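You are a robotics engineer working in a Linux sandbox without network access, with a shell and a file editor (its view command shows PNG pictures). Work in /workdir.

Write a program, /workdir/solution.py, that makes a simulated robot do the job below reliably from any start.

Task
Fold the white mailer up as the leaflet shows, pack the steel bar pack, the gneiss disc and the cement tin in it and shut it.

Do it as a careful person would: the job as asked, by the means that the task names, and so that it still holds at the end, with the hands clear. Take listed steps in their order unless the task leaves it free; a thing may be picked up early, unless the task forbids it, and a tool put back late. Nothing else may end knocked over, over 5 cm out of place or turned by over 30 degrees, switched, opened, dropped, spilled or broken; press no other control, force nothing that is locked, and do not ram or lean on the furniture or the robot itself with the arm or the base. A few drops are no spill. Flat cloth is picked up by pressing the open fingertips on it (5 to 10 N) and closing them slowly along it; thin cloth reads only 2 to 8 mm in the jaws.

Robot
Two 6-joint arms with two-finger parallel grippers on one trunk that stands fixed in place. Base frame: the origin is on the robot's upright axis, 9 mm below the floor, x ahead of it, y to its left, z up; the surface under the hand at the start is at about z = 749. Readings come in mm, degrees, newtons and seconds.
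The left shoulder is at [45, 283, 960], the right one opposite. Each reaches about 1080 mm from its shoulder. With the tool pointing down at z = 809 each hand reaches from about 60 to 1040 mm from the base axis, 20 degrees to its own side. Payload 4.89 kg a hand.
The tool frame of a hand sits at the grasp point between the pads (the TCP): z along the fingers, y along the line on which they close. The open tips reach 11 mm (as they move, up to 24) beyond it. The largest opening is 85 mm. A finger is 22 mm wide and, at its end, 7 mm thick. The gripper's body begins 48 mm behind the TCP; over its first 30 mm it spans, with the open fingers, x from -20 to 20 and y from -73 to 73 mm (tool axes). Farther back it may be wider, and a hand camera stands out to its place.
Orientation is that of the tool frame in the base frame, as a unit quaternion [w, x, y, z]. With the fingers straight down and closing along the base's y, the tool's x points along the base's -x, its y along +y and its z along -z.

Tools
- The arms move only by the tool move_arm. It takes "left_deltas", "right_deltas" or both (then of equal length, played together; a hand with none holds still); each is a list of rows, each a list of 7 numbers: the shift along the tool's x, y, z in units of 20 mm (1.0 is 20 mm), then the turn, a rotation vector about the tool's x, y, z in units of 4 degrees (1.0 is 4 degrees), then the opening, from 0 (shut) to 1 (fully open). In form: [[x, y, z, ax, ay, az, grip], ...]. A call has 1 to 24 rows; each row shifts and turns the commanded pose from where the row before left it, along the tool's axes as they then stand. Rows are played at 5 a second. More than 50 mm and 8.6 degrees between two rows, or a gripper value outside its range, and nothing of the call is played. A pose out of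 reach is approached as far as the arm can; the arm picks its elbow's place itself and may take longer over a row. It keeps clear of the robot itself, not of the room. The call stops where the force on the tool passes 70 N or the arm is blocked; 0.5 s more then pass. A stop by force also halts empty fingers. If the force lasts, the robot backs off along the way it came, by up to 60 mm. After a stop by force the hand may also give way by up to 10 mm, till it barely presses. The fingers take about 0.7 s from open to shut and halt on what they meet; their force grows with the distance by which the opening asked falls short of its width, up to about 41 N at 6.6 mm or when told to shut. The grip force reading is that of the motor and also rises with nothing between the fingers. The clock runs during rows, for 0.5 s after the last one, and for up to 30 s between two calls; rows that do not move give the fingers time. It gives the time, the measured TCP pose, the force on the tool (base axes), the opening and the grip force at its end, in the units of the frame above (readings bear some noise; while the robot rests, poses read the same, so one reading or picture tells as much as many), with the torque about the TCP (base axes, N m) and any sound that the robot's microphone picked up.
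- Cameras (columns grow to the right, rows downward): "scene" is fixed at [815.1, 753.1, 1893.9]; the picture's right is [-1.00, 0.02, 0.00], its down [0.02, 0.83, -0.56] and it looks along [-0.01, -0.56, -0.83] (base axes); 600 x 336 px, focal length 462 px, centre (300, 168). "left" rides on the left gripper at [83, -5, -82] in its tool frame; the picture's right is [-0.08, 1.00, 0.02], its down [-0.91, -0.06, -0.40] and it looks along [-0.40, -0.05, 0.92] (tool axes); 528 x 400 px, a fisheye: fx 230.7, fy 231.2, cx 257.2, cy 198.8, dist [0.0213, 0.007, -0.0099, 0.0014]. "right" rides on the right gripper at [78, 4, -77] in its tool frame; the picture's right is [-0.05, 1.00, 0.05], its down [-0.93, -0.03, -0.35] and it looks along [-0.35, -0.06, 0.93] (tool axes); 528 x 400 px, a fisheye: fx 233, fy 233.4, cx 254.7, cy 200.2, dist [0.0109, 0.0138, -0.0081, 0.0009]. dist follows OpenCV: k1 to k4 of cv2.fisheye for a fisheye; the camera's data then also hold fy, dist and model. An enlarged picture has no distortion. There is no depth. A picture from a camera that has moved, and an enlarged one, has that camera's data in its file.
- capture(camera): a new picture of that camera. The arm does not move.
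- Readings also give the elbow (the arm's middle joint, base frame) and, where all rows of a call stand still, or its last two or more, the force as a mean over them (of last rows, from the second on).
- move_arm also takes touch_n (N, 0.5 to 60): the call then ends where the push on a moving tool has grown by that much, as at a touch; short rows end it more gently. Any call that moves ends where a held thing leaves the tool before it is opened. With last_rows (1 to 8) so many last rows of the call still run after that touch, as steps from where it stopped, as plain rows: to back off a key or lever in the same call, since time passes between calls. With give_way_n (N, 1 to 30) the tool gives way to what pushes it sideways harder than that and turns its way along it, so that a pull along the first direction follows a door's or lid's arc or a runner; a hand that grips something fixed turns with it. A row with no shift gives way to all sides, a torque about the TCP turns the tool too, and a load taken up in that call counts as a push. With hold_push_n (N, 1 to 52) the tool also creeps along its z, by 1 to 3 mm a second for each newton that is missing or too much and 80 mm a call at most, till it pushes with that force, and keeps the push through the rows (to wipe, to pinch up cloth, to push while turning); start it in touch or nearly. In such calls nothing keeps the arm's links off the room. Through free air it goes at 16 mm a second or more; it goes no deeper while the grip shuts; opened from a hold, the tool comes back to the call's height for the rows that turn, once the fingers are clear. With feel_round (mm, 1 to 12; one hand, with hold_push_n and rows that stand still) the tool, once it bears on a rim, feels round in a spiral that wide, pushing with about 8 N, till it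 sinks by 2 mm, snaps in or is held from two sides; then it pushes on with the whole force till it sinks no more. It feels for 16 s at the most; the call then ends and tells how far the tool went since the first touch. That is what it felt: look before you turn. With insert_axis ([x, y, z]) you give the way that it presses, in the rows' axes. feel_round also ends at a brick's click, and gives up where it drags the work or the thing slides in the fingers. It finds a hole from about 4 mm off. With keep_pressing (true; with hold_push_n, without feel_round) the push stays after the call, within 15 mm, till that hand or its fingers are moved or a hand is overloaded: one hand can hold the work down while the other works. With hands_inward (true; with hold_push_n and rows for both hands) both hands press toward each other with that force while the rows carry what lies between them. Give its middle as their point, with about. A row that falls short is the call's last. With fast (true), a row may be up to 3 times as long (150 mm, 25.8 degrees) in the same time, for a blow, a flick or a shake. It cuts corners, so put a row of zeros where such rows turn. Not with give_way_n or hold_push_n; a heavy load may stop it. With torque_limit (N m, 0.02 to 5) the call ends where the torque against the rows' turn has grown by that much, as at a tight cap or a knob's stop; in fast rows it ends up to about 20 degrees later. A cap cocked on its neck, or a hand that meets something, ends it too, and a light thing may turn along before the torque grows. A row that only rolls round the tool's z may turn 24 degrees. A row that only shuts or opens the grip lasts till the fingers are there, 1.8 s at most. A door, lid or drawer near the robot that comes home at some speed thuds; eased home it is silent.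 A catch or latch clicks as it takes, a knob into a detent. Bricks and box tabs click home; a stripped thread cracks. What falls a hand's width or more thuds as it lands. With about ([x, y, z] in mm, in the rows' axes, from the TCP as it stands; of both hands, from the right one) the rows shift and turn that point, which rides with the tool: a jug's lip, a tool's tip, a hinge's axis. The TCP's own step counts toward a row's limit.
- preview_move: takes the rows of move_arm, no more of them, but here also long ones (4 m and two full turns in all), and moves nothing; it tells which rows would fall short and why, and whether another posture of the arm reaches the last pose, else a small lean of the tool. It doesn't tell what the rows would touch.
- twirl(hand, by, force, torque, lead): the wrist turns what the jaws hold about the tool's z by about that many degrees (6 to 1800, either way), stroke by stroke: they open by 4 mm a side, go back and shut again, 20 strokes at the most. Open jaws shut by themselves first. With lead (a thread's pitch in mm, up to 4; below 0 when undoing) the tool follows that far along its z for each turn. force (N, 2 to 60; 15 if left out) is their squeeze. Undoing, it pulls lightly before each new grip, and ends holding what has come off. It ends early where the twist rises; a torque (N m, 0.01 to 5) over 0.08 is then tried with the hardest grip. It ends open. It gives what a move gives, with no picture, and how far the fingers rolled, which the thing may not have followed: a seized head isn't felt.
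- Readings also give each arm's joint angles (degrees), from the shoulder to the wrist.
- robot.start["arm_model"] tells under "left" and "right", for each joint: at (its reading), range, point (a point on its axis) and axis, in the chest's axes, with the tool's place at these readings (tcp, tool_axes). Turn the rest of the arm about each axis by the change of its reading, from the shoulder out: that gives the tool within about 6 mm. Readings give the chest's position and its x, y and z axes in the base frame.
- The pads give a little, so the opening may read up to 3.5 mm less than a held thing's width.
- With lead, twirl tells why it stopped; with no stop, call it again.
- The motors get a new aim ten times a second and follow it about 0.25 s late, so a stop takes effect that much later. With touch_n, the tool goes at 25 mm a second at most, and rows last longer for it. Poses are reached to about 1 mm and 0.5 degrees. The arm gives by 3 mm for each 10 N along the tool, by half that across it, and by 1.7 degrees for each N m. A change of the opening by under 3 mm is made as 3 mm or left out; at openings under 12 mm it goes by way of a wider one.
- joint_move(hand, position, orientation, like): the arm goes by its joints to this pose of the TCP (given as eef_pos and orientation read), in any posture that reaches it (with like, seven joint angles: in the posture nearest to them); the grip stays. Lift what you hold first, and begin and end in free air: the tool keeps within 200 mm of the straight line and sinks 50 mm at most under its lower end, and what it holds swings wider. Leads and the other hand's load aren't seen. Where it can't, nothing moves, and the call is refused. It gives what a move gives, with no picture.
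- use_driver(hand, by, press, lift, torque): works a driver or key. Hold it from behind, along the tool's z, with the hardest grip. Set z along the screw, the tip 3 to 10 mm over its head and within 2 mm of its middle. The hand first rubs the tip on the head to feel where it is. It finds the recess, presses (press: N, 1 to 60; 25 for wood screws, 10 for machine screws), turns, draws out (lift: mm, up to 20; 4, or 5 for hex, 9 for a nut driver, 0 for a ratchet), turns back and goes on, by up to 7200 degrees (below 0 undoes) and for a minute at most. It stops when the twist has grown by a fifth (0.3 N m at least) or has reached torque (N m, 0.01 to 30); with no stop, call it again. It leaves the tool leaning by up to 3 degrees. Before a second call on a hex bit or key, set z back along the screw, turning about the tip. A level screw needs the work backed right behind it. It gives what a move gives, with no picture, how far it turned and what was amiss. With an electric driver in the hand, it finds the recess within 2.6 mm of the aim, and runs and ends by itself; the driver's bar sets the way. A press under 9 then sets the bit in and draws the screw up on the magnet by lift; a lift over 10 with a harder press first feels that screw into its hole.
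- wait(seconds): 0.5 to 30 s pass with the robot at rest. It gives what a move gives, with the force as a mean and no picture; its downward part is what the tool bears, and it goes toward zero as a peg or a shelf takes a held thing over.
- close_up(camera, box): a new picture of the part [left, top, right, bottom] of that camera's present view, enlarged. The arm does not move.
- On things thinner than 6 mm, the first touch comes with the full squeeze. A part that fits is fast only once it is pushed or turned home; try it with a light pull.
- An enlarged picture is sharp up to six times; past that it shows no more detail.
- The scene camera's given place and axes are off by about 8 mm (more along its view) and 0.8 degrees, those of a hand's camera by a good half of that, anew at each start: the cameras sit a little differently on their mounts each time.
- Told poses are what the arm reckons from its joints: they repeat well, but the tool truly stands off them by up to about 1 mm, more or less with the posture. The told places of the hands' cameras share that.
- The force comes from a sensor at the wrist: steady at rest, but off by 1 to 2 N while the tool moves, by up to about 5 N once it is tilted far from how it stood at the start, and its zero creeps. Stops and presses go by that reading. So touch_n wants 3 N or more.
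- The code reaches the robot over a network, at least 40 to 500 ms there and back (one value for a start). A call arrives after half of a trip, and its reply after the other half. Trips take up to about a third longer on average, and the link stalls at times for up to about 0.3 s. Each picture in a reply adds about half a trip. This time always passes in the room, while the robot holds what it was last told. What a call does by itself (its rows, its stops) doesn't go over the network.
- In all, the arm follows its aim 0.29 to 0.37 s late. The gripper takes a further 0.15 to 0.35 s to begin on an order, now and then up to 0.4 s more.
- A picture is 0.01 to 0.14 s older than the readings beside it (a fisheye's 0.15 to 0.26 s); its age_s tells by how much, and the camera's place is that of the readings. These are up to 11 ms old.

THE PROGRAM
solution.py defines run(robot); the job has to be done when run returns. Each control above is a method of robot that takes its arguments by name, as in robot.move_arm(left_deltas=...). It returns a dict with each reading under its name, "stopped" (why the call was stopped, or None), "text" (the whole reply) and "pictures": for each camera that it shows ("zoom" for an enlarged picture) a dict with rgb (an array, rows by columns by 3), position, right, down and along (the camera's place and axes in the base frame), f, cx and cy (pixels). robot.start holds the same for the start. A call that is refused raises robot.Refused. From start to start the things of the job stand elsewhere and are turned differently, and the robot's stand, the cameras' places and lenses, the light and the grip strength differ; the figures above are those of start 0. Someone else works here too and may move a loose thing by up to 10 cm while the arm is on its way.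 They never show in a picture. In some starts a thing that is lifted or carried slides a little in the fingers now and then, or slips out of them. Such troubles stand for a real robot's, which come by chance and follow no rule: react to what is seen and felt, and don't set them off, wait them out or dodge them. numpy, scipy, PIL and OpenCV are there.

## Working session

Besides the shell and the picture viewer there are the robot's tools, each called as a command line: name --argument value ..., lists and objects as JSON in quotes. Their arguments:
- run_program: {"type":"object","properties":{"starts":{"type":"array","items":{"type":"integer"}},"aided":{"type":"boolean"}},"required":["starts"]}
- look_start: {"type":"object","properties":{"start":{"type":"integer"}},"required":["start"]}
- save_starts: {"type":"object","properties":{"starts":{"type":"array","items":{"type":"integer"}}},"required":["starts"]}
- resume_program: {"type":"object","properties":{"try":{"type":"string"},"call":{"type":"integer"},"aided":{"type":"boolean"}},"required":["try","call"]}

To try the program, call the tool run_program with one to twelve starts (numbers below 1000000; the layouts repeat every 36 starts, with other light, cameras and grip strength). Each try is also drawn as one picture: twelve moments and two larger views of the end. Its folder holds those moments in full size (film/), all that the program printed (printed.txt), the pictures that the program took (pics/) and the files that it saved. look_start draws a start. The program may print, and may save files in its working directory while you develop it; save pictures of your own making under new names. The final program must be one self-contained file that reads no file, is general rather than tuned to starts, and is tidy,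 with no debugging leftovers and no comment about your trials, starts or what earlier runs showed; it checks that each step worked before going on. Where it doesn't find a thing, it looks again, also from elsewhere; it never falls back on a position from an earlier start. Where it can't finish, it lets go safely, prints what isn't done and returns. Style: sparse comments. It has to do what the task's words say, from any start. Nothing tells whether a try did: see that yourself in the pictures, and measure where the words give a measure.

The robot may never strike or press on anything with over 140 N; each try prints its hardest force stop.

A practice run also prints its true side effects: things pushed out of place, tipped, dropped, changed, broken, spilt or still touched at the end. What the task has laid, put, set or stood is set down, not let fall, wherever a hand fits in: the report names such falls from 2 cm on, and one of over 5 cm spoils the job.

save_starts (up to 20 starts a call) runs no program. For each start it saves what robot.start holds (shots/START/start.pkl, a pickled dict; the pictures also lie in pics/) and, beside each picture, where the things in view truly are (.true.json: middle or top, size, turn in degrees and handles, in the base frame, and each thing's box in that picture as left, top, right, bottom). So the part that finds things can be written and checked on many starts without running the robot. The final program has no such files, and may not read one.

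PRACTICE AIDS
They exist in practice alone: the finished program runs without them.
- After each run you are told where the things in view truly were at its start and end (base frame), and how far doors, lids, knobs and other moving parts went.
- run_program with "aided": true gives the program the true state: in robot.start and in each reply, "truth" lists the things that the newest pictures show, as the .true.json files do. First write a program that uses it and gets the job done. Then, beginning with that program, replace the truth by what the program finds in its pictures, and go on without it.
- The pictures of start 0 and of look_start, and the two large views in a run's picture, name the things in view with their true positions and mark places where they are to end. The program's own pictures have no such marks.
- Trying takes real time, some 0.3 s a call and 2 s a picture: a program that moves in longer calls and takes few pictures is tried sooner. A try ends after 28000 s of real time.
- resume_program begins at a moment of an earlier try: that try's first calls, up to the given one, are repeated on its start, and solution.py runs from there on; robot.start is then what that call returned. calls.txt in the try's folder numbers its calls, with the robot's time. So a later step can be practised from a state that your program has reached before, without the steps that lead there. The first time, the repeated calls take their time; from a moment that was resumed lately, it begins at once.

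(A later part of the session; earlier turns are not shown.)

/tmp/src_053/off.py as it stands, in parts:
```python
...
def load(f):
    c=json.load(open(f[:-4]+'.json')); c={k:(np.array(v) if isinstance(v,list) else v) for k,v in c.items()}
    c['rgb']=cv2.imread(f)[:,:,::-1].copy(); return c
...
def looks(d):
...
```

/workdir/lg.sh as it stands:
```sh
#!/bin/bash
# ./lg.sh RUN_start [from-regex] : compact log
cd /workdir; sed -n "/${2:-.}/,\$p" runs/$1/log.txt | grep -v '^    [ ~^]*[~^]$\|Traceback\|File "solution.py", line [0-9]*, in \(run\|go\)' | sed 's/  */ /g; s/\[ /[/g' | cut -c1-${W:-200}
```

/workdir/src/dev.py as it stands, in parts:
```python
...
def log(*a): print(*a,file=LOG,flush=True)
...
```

```bash
cd /workdir && ./lg.sh 062_start162 | cut -c1-170 | head -42
```

```text
 3 289.3 start l[-100 -1 21] e0 w9 F[0 0 0] r[49 73 223] e0 w0 F[0 -1 0] box [0 0 -1 0] bw=89 fw=82 lbe=90 lfe=90 liw=122 low=90 lwt=58 l=2 tf=1
 4 290.8 open l[-100 0 21] e0 w15 F[0 0 1] r[49 73 223] e0 w0 F[1 -1 0] box [-2 0 -1 0] bw=89 fw=82 lbe=90 lfe=90 liw=119 low=90 lwt=54 l=2 tf=1
 5 291.7 z18 l[-100 1 19] e1 w14 F[0 -1 3] r[49 73 223] e0 w0 F[0 -1 0] box [-2 0 -1 0] bw=89 fw=82 lbe=90 lfe=90 liw=119 low=90 lwt=54 l=2 tf=1
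 6 293.0 z14 l[-100 0 15] e2 w14 F[-1 1 4] r[49 73 223] e0 w0 F[1 -1 0] box [-3 0 -1 0] bw=89 fw=82 lbe=90 lfe=90 liw=120 low=90 lwt=54 l=2 tf=1
 7 294.1 z10 l[-100 0 11] e1 w15 F[-2 0 4] r[49 73 223] e0 w0 F[0 -1 0] box [-2 0 -1 0] bw=89 fw=82 lbe=90 lfe=90 liw=120 low=90 lwt=54 l=2 tf=1
 8 295.6 up l[-100 0 20] e0 w15 F[0 0 0] r[49 73 223] e0 w0 F[1 -1 0] box [-2 0 0 2] bw=89 fw=82 lbe=90 lfe=90 liw=120 low=90 lwt=54 l=2 tf=1
 9 296.6 open l[-100 0 20] e0 w21 F[0 0 0] r[49 73 223] e0 w0 F[0 -1 0] box [-5 0 -1 2] bw=89 fw=82 lbe=90 lfe=90 liw=115 low=90 lwt=52 l=2 tf=1
 10 297.5 z18 l[-100 0 18] e0 w21 F[0 0 0] r[49 73 223] e0 w0 F[0 0 0] box [-5 0 -1 2] bw=89 fw=82 lbe=90 lfe=90 liw=115 low=90 lwt=52 l=2 tf=1
 11 298.6 z14 l[-99 0 15] e1 w21 F[-1 0 0] r[49 73 223] e0 w0 F[1 -1 -1] box [-5 0 -1 1] bw=89 fw=82 lbe=90 lfe=90 liw=115 low=90 lwt=52 l=2 tf=1
 12 299.7 z10 l[-100 0 11] e1 w21 F[-1 0 3] r[49 73 223] e0 w0 F[0 0 -1] box [-5 0 -1 0] bw=89 fw=82 lbe=90 lfe=90 liw=116 low=90 lwt=52 l=2 tf=1
 13 301.2 up l[-100 0 20] e0 w21 F[0 0 0] r[49 73 223] e0 w0 F[0 -1 -1] box [-6 0 -1 2] bw=89 fw=82 lbe=90 lfe=90 liw=115 low=90 lwt=52 l=2 tf=1
 15 306.5 unpropped l[-100 0 20] e1 w14 F[1 0 1] r[200 -11 260] e1 w0 F[0 -1 0] box [-3 1 0 1] bw=82 fw=82 lbe=90 lfe=90 liw=120 low=90 lwt=54 l=1 rbe=85 rfe=93
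 19 318.8 pinched l[-99 0 20] e1 w16 F[2 -1 0] r[49 -62 42] e1 w3 F[-2 1 0] box [-1 0 -1 1] bw=82 fw=88 lbe=90 lfe=90 liw=118 low=90 lwt=55 rbe=85 rfe=93 row=1
 21 321.1 righted l[-100 0 19] e1 w9 F[-1 -1 1] r[50 -62 42] e1 w3 F[1 0 0] box [0 0 -1 1] bw=82 fw=89 lbe=90 lfe=90 liw=122 low=90 lwt=58 rbe=85 rfe=93
 22 322.2 lean l[-100 2 23] e2 w11 F[-4 -1 5] r[50 -61 42] e1 w3 F[4 0 -1] box [0 1 -1 2] bw=82 fw=89 lbe=90 lfe=90 liw=117 low=90 lwt=63 rbe=85 rfe=93 row=2
 23 323.1 lean l[-101 2 23] e3 w12 F[-2 -1 5] r[50 -61 42] e1 w3 F[4 1 -1] box [-1 2 -1 2] bw=83 fw=89 lbe=90 lfe=90 liw=115 low=90 lwt=65 rbe=85 rfe=93 row=2
 24 324.0 lean l[-102 2 22] e3 w15 F[-4 -2 7] r[50 -61 42] e1 w3 F[4 1 -1] box [0 1 -1 2] bw=83 fw=89 lbe=90 lfe=90 liw=114 low=90 lwt=66 rbe=85 rfe=93 row=2
 25 324.9 lean l[-103 2 22] e3 w18 F[-2 -1 8] r[50 -61 41] e0 w3 F[3 1 -1] box [0 1 -1 2] bw=83 fw=89 lbe=90 lfe=90 liw=112 low=90 lwt=68 rbe=85 rfe=93 row=2
 26 325.8 lean l[-104 3 23] e4 w20 F[-2 -3 8] r[50 -61 41] e1 w3 F[2 2 -1] box [-1 2 -1 2] bw=83 fw=89 lbe=90 lfe=90 liw=111 low=90 lwt=69 rbe=85 rfe=93 row=2
 30 331.2 righted l[-100 1 20] e1 w9 F[-2 1 0] r[50 -62 42] e1 w3 F[1 -1 1] box [-1 0 0 1] bw=82 fw=89 lbe=90 lfe=90 liw=120 low=90 lwt=59 rbe=85 rfe=93
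 31 332.3 lean l[-101 2 22] e2 w11 F[-4 0 5] r[50 -62 42] e1 w3 F[4 0 -1] box [0 1 -1 2] bw=82 fw=89 lbe=90 lfe=90 liw=116 low=90 lwt=64 rbe=85 rfe=93 row=2
 32 333.2 lean l[-102 2 22] e2 w13 F[-3 0 5] r[50 -62 42] e1 w3 F[4 0 -2] box [0 1 -1 2] bw=83 fw=89 lbe=90 lfe=90 liw=114 low=90 lwt=66 rbe=85 rfe=93 row=2
 33 334.1 lean l[-102 3 22] e3 w15 F[-4 -1 6] r[50 -62 41] e1 w3 F[4 0 -2] box [-1 1 -1 2] bw=83 fw=89 lbe=90 lfe=90 liw=112 low=90 lwt=68 rbe=85 rfe=93 row=2
 34 335.0 lean l[-104 3 23] e3 w17 F[-3 -1 6] r[50 -62 41] e1 w3 F[4 0 -1] box [-1 1 -1 2] bw=83 fw=89 lbe=90 lfe=90 liw=111 low=90 lwt=69 rbe=85 rfe=93 row=2
 35 335.9 lean l[-104 3 23] e3 w20 F[-4 -1 8] r[50 -61 41] e0 w3 F[3 1 -2] box [0 1 -1 2] bw=83 fw=89 lbe=90 lfe=90 liw=110 low=90 lwt=70 rbe=85 rfe=93 row=2
 39 340.9 righted l[-101 1 20] e1 w9 F[-2 0 1] r[50 -62 42] e2 w3 F[1 0 0] box [-1 0 -1 1] bw=82 fw=89 lbe=90 lfe=90 liw=119 low=90 lwt=61 rbe=85 rfe=93
 40 341.9 lean l[-101 3 22] e2 w11 F[-4 -1 5] r[50 -61 41] e1 w3 F[4 0 -1] box [-1 1 -1 2] bw=83 fw=89 lbe=90 lfe=90 liw=114 low=90 lwt=65 rbe=85 rfe=93 row=2
 41 342.8 lean l[-101 3 22] e2 w12 F[-3 0 6] r[50 -62 41] e1 w3 F[3 0 -1] box [-1 1 -1 2] bw=83 fw=90 lbe=90 lfe=90 liw=112 low=90 lwt=68 rbe=85 rfe=93 row=2
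 42 343.7 lean l[-103 2 22] e3 w15 F[-5 -1 6] r[50 -61 41] e1 w3 F[4 0 -1] box [-1 1 -1 2] bw=83 fw=90 lbe=90 lfe=90 liw=111 low=90 lwt=69 rbe=85 rfe=93 row=2
 43 344.6 lean l[-104 3 22] e3 w17 F[-3 -2 7] r[50 -61 41] e1 w3 F[3 0 -1] box [-1 1 -1 2] bw=83 fw=90 lbe=90 lfe=90 liw=110 low=90 lwt=70 rbe=85 rfe=93 row=2
 44 345.5 lean l[-105 3 22] e3 w20 F[-3 -2 8] r[50 -61 41] e0 w3 F[2 1 -1] box [-1 1 -1 2] bw=83 fw=90 lbe=90 lfe=90 liw=108 low=90 lwt=72 rbe=85 rfe=93 row=2
 48 351.6 end l[-222 -70 175] e1 w60 F[0 -1 0] r[49 -62 42] e1 w3 F[0 0 0] box [-2 0 -1 2] bw=81 fw=89 lfe=90 lwt=40 rbe=85 rfe=93 row=1
```

```bash
cd /workdir; cat > /tmp/e2.py <<'EOF'
import sys,re,os; sys.path[:0]=['/workdir/src']
import pickle,glob
for d in sorted(glob.glob('/workdir/runs/060_start*')):
    f=open(d+'/looks.pkl','rb'); o=[]
    while True:
        try: l=pickle.load(f)
        except EOFError: break
        if l['tag']=='inspect' and len(o)<5: o.append('%.0f/%.0f'%tuple(l['T'].get(n,{}).get('now',0) for n in('front wall','back wall')))
    t=open(d+'/log.txt').read()
    g=lambda tag:[re.search(r'fw=(\d+)|$',x).group(1) for x in t.splitlines() if re.search(r'\d '+tag+' ',x)]
    print(d[-3:],*o,'|',g('held')[1],*g('ear'),'lift',*g('lifted')[:1],'up',*g('upright')[:1],'near',*g('near')[:1])
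EOF
python3 /tmp/e2.py; grep -n "def pinch_pose" -A14 src/39_poses.py
```

```text
146 1/81 83/80 76/74 76/72 88/90 | 142 77 76 76 76 lift 80 up 83 near 86
147 1/82 83/81 78/75 76/72 88/89 | 143 78 78 76 76 lift 79 up 84 near 85
148 1/82 84/80 78/75 76/72 88/89 | 143 78 78 77 76 lift 79 up 84 near 85
149 1/82 85/81 79/75 78/73 88/89 | 145 79 79 78 78 lift 79 up 85 near 86
153 1/82 84/80 78/73 77/72 88/89 | 144 79 78 77 77 lift 80 up 85 near 86
155 1/82 84/81 79/76 78/71 89/89 | 144 79 79 78 78 lift 79 up 90 near 89
156 1/82 83/80 77/75 76/70 88/89 | 143 77 77 76 76 lift 79 up 84 near 86
160 1/81 85/80 79/74 77/72 88/89 | 144 80 79 77 77 lift 79 up 85 near 86
161 1/82 84/80 79/74 78/71 88/89 | 144 79 79 78 78 lift 79 up 85 near 86
68:def pinch_pose(side, y=-HALF_DEPTH, z=41):
69-    """The fingers on both faces of the front wall."""
70-    return hand_pose((side * 50, y, z), (side * 25, 0), outward(side))
71-
72-
73-def tray_pose(x, y, z, spin=0):
74-    """The shut fingers in the tray, leaning clear of the lid and the walls."""
75-    lean = np.interp(x, (-72, -25, 25, 72), (17, 0, 0, -17)), np.interp(y, (-40, -16), (9, -PACKING_LEAN))
76-    return hand_pose((x, y, z), lean, spin - 90)
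77-
78-
79-def lid_pose(angle, gap):
80-    """The right hand's shut fingers, a gap behind the lid."""
81-    point = outside("lid", {"back": 90, "lid": angle}, 15, LID_Y + 100) + gap * vec(0, cos(angle), sin(angle))
82-    lean = (10, np.interp(angle, (0, 40), (12, 0)))Traceback (most recent call last):
  File "/tmp/e2.py", line 11, in <module>
    print(d[-3:],*o,'|',g('held')[1],*g('ear'),'lift',*g('lifted')[:1],'up',*g('upright')[:1],'near',*g('near')[:1])
                        ~~~~~~~~~^^^
IndexError: list index out of range
```

```bash
cd /workdir && ls src && wc -l src/*.py
```

```text
10_geom.py
20_arms.py
30_eyes.py
32_table.py
34_shape.py
38_slide.py
39_poses.py
40_job.py
45_carry.py
50_fold.py
60_pack.py
70_lid.py
80_run.py
clr.py
dev.py
e1.py
exp.py
exp_full.py
fit_test.py
lib0.py
mock.py
mock_fold.py
mock_plan.py
mock_rec.py
off.py
play.py
state.py
   120 src/10_geom.py
   209 src/20_arms.py
   172 src/30_eyes.py
   199 src/32_table.py
   135 src/34_shape.py
    82 src/38_slide.py
   143 src/39_poses.py
   251 src/40_job.py
   144 src/45_carry.py
   171 src/50_fold.py
    94 src/60_pack.py
    91 src/70_lid.py
   112 src/80_run.py
    67 src/clr.py
    90 src/dev.py
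    32 src/e1.py
    16 src/exp.py
    15 src/exp_full.py
    15 src/fit_test.py
    64 src/lib0.py
   111 src/mock.py
     7 src/mock_fold.py
     9 src/mock_plan.py
     8 src/mock_rec.py
    46 src/off.py
    13 src/play.py
     1 src/state.py
  2417 total
```

```bash
cd /workdir && cat src/50_fold.py && cat src/80_run.py
```

```text
    # ------------------------------------------------------------ folding the tray

    def raise_back(self):
        """Tips the blank over the table's edge to get a finger under the lid, then bends the back wall over."""
        arms, side = self.arms, self.hand_for(back_room, 1)

        def finger(*args):
            return self.box @ mirrored(side, hand_pose(*args))

        def push(*args):
            return self.box @ back_pose(side, *args)

        def presser(y, z):
            return self.at((0, y, z), opening=FULL_OPENING, corner=(-11, 0))
        self.go(-side, presser(-110, 90), presser(-110, 15), opening=FULL_OPENING)
        self.go(side, finger((140, 280, 110), (30, 10), 10), finger((110, 286, 43), (53, 16), 22), opening=0)
        self.go(-side, presser(-110, -8), speed=25)
        self.trace("tipped")
        self.go(side, finger((66, 270, 43), (53, 16), 22), speed=100)
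        self.trace("under")
        self.go(-side, presser(-108, 30), self.box @ floor_pose(25), self.box @ floor_pose(6), speed=70)
        arms.press(-side, 35)
        self.trace("pressed")
        self.go(side, *[push(a, 203 - a / 6, 68, (42, 20), 30 - a / 4) for a in range(30, 100, 10)],
                push(105, 170, 50, (30, 25), 7), push(114, 110, 25, (15, 25), 7), push(114, 52, 5, (5, 25), 7),
                push(128, 52, 0, (0, 18), 6), push(142, 50, 0, (0, 10), 3), push(152, 48, 0, (0, 5), 3), speed=130)
        arms.wait(7)
        self.trace("held")
        self.go(side, push(120, 52, 0, (0, 25), 7), finger((10, 100, 70), (5, 32), 0),
                finger((90, 160, 110), (15, 22), 0), finger((240, 150, 170), (15, 10), -45), self.aside(side))
        arms.let_up(-side)
        self.go(-side, self.nudged(-side, -side * 45, 0, 35))

    def hold_floor(self, side, y, lean):
        tips = (side * 72, -3, 110), (side * 35, y, 28), (side * 35, y, 6)
        self.go(side, *[self.at(tip, (side * lean, 0), corner=(0, -side * PAD)) for tip in tips], opening=0)
        self.arms.press(side, 35)

    def leave_floor(self, side):
        self.arms.let_up(side)
        self.go(side, self.nudged(side, side * 30, -5, 70))

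    def raise_front(self):
        side = self.hand_for(front_room, -1)

        def push(angle, r=50):
            return self.box @ front_pose(side, angle, r)
        self.hold_floor(-side, 14, 22)
        self.go(side, frame(80 * Z) @ push(0, 74), frame(15 * Z) @ push(0, 74), push(-2, 68), opening=0)
        self.go(side, *[push(a, 61) for a in range(0, 70, 10)], *map(push, np.linspace(75, 150, 8)), speed=90)
        self.arms.wait(6)
        self.trace("held")
        clear = self.at((side * 60, -130, 110), (0, -15), outward(side))
        self.go(side, push(110, 52), push(75, 62), clear, self.aside(side))
        self.leave_floor(-side)

    def fold_ears(self, side):
        """Sweeps the ears well past square, so that they spring back to square."""
        self.hold_floor(-side, 0, 25)
        for end in (-1, 1):
            def sweep(angle, r=42):
                return self.box @ ear_pose(side, end, angle, r)
            self.go(side, frame(70 * Z) @ sweep(0, 105), sweep(-28, 88), opening=0)
            self.go(side, sweep(-35, 50), sweep(0, 47), *map(sweep, np.linspace(18, 163, 9)), speed=90)
            self.trace("ear")
            self.arms.wait(3)
            clear = self.at((side * 190, 0, 110), (side * 25, 0))
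            self.go(side, sweep(110), sweep(75), frame(25 * Z) @ sweep(55, 65), clear)
        self.leave_floor(-side)

    def pinch(self, side, pose):
        self.go(side, pose, opening=0, rest=4)
        if not 1.5 < self.arms.width(side) < 7:
            raise Failed("the card is not between the fingers")

    def pinch_front(self, side):
        """Takes the front wall between the fingers and sets it upright."""
        self.go(side, self.box @ pinch_pose(side, -70, 110), self.box @ pinch_pose(side, -68), opening=45)
        self.go(side, self.box @ pinch_pose(side, -66), opening=16, rest=2)
        self.pinch(side, self.box @ pinch_pose(side))
        self.trace("pinched")

    def leave_front(self, side):
        self.arms.grip(side, 40)
        self.go(side, self.nudged(side, side * 30, 0, 70))

    def prop_back(self):
        """Holds the back wall upright with the right hand, so that its ear passes under the left wall's top."""
        start = min(self.angles["back"] - 13, 65)
        self.go(1, self.at((90, -30, 250), (25, 0), 0), frame(45 * Z) @ self.box @ prop_pose(85),
                frame(60 * Z) @ self.box @ prop_pose(start), self.box @ prop_pose(start), opening=0)
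        self.go(1, *[self.box @ prop_pose(a) for a in np.linspace(start, 91, 5)], speed=80)
        self.trace("upright")

    def raise_side(self, side):
        """The other hand lifts the mailer by its front wall, for a finger to get under the side's edge."""
        def push(angle, r):
            return self.box @ side_pose(side, angle, r)
        held = pinch_pose(-side)
        self.pinch_front(-side)
        self.box = self.tray_place()
        self.go(-side, self.box @ held, speed=100)
        self.go(-side, self.box @ frame((34 if side < 0 else 20) * Z, turn(Y, -side * 5)) @ held, speed=80)
        self.trace("lifted")
        self.go(side, self.at((side * 262, 0, 110), (side * 15, 0)), push(14, 150), push(15, 131), opening=0)
        self.go(-side, self.box @ held, speed=80)
        self.trace("lowered")
        self.go(side, *[push(a, 130) for a in range(20, 81, 10)], speed=120)

    def roll_side(self, side):
        """Raises a side wall, and rolls its inner half over with one finger while the other comes down outside it."""
        wide = 52

        def finger(x, z, lean=0):
            return self.at((side * x, 0, z), (-side * lean, -3), opening=wide, corner=(0, side * wide / 2))

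        def rolled(angle):
            r, lean = (np.interp(angle, (90, 155), ends) for ends in ((41, 52), (0, 10)))
            angles = {("outer", side): 90, ("top", side): angle / 2, ("inner", side): angle / 2}
            point = outside(("inner", side), angles, side * (INNER_X + r), 0)
            return finger(side * point[0], point[2], lean)
        self.raise_side(side)
        self.arms.grip(side, wide)
        self.go(side, finger(112, 112), finger(88, 108), finger(68, 92), rolled(90), speed=70)
        self.trace("level")
        if side < 0:
            self.leave_front(1)
            self.prop_back()
        self.go(side, *map(rolled, (105, 120, 135, 148)), speed=60)
        self.go(side, self.at((side * 95, 0, 18), (-side * 10, -3), opening=30), opening=34, rest=2)
        self.trace("near")
        self.latch(side)
        if side < 0:
            self.go(1, self.box @ prop_pose(80), frame(45 * Z) @ self.box @ prop_pose(80), self.above(1))
        else:
            self.leave_front(-1)

    def latch(self, side):
        """Squeezes the doubled wall and rocks the hand inward, which drags the tabs down into their slots."""
        arms, upright = self.arms, self.at((side * 100, 0, 20), (0, -3), opening=10)
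        arms.heard = ""
        for _ in range(3):
            arms.grip(side, 0)
            self.go(side, upright, speed=5)
            self.trace("righted")
            for lean in (8, 11, 14, 17, 20):
                if arms.heard.count("click") < 2:
                    corner = (0, -side * (5 + 18 * sin(lean)))
                    pad_top = self.at((side * 104, 0, 58), (-side * lean, -3), opening=10, corner=corner)
                    self.go(side, pad_top @ frame(37 * Z), speed=10)
                    self.trace("lean")
            arms.grip(side, arms.width(side) + 5)
            self.go(side, upright, speed=20)
            if arms.heard.count("click") >= 2:
                break
        arms.grip(side, 60)
        self.go(side, self.at((side * 100, 0, 85), (0, -3)), self.aside(side))

    def tamp(self, *sides):
        """Presses the inner walls fully down, and feels that their tops are level with the rim."""
        for side in sides:
            def finger(z):
                return self.at((side * 100, 0, z), (0, -3))
            self.go(side, finger(100), finger(72), opening=0)
            self.go(side, finger(53), speed=15, touch_n=20)
            self.trace("tamp")
            height = self.local(self.arms.tip(side))[2]
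            self.go(side, finger(100), self.aside(side))
            if not HEIGHT - 4 < height < HEIGHT + 5:
                raise Failed("a side wall's tabs are not in their slots")

    # ------------------------------------------------------------ checking and recovering

    def locate(self, views, shapes, creases=None):
        """Finds the mailer's place; with creases, also their angles and those of all loose panels."""
        edges, fits = [Edges(view) for view in views], []
        for shape in shapes:
            loose = ["lid", "flap"] if shape["inner", -1] > 45 else carried_by("front") + carried_by("back")
            ranges = {}
            if creases is not None:
                ranges = {name: shape[name] + vec(-12, 13) for name in loose} | dict.fromkeys(creases, (-12, 121))
            near, far = (fit_mailer(edges, T, shape, ranges) for T in (self.box, search_mailer(views, self.box, shape)))
            fits.append(first_unless_beaten([near, far], 0.03))
            log("   fits %.2f %.2f" % (near[0], far[0]), {n: round(float(fits[-1][2][n])) for n in ranges})
        fit, box, angles = first_unless_beaten(fits, 0.07)
        if fit > LEAST_FIT:
            self.box, self.angles = box, angles
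        return fit > LEAST_FIT

    def inspect(self, creases=(), *other_shapes):
        """Withdraws the hands, and finds the mailer's place and these creases' angles."""
        for stand in (self.aside, self.lookout):
            self.travel({side: stand(side) for side in HAND}, 0)
            if self.locate(self.look(), [*other_shapes, self.angles], creases):
                self.trace("inspected")
                return
        raise Failed("the mailer was lost from sight")

    def fetch(self):
        """Brings the mailer back if it has been moved, by its front wall or, before that is up, by its flap."""
        place = self.tray_place() if self.angles["outer", -1] > 45 else self.work_place()
        by_front = self.angles["front"] > 60
        if self.away_from(place) < (25 if by_front else 14) or self.angles["flap"] > 20:
            return
        log("!! fetch")
        if self.flat:
            return self.place_blank()
        held = {side: pinch_pose(side) if by_front else flap_pose(side, 0, self.angles["back"]) for side in HAND}
        side = max(HAND, key=lambda s: joint_room(s, np.array([self.box, place]) @ held[s]).min())
        self.pinch_front(side) if by_front else self.pinch_flap(side, self.angles["back"])
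        self.box = place
        self.go(side, self.arms.shifted(side, 4 * Z), frame(4 * Z) @ place @ held[side], place @ held[side], speed=60)
        self.leave_front(side) if by_front else self.leave_flap(side)
        self.inspect()

    def back_off(self):
        """Sets down or lets go of whatever the hands hold, and draws them back."""
        arms = self.arms
        for side in sorted(HAND, key=lambda s: s == arms.pressing):
            with contextlib.suppress(Failed):
                if arms.pressing == side:
                    arms.let_up(side)
                if arms.carrier == side:
                    arms.carrier = None
                    if arms.grip(side, 0) > 30:
                        self.go(side, arms.shifted(side, (self.box[2, 3] - arms.tip(side)[2]) * Z), touch_n=8)
                if arms.opening[side] < arms.width(side) - 1.5:
                    arms.grip(side, min(arms.width(side) + 14, FULL_OPENING))
                if arms.tip(side)[2] < arms.low + 160:
                    self.go(side, arms.aim[side] @ frame(-85 * Z), speed=80)

    def fold(self, action, creases, least, usual, others=()):
        """Repeats an action until the creases are seen to stay bent. The others bend along with them."""
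        trouble = "the card did not stay folded"
        for _ in range(3):
            try:
                self.fetch()
                action()
            except Failed as error:
                log("!! failed:", error)
                trouble = error
                self.back_off()
            self.inspect(creases, self.angles | dict.fromkeys([*creases, *others], usual))
            if all(self.angles[name] >= least for name in creases):
                return
            log("!! not folded")
        raise Failed(trouble)

    def steps(self):
        def fold(*args):
            return partial(self.fold, *args)
        yield "finding the mailer and the things", self.survey
        yield "laying the blank at the table's edge", self.place_blank
        yield "raising the back wall", fold(self.raise_back, ["back"], 70, 82)
        yield "raising the front wall", fold(self.raise_front, ["front"], 70, 85)
        for s in (-1, 1):
            ears = [("front ear", s), ("back ear", s)]
            yield f"folding the {HAND[s]} ears in", fold(partial(self.fold_ears, s), ears, 78, 91)
        for s in (-1, 1):
            square = ["front", "back"] + [(name, s) for name in ("front ear", "back ear", "top", "inner")]
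            yield f"rolling the {HAND[s]} wall over", fold(partial(self.roll_side, s), [("outer", s)], 82, 90, square)
            yield "pressing its tabs home", partial(self.tamp, *{s, -1})
        for name in (PACK, DISC, TIN):
            yield f"packing the {name}", partial(self.pack, name)
        for s in HAND:
            yield f"folding the {HAND[s]} wing", fold(partial(self.fold_wing, s), [("wing", s)], 89, 95)
        yield "folding the flap", fold(self.fold_flap, ["flap"], 38, 49)
        yield "creasing the lid", fold(self.crease_lid, ["lid"], 38, 49)
        yield "shutting the lid", fold(self.shut_lid, ["lid"], 88, 90, ["flap"])


def run(robot):
    job = Job(robot)
    steps = list(job.steps())
    for number, (_, step) in enumerate(steps):
        try:
            step()
        except Exception as error:
            job.back_off()
            print(f"Stopped: {error}. Not done:", "; ".join(name for name, _ in steps[number:]))
            return
    print("The mailer is folded, packed and shut.")
```

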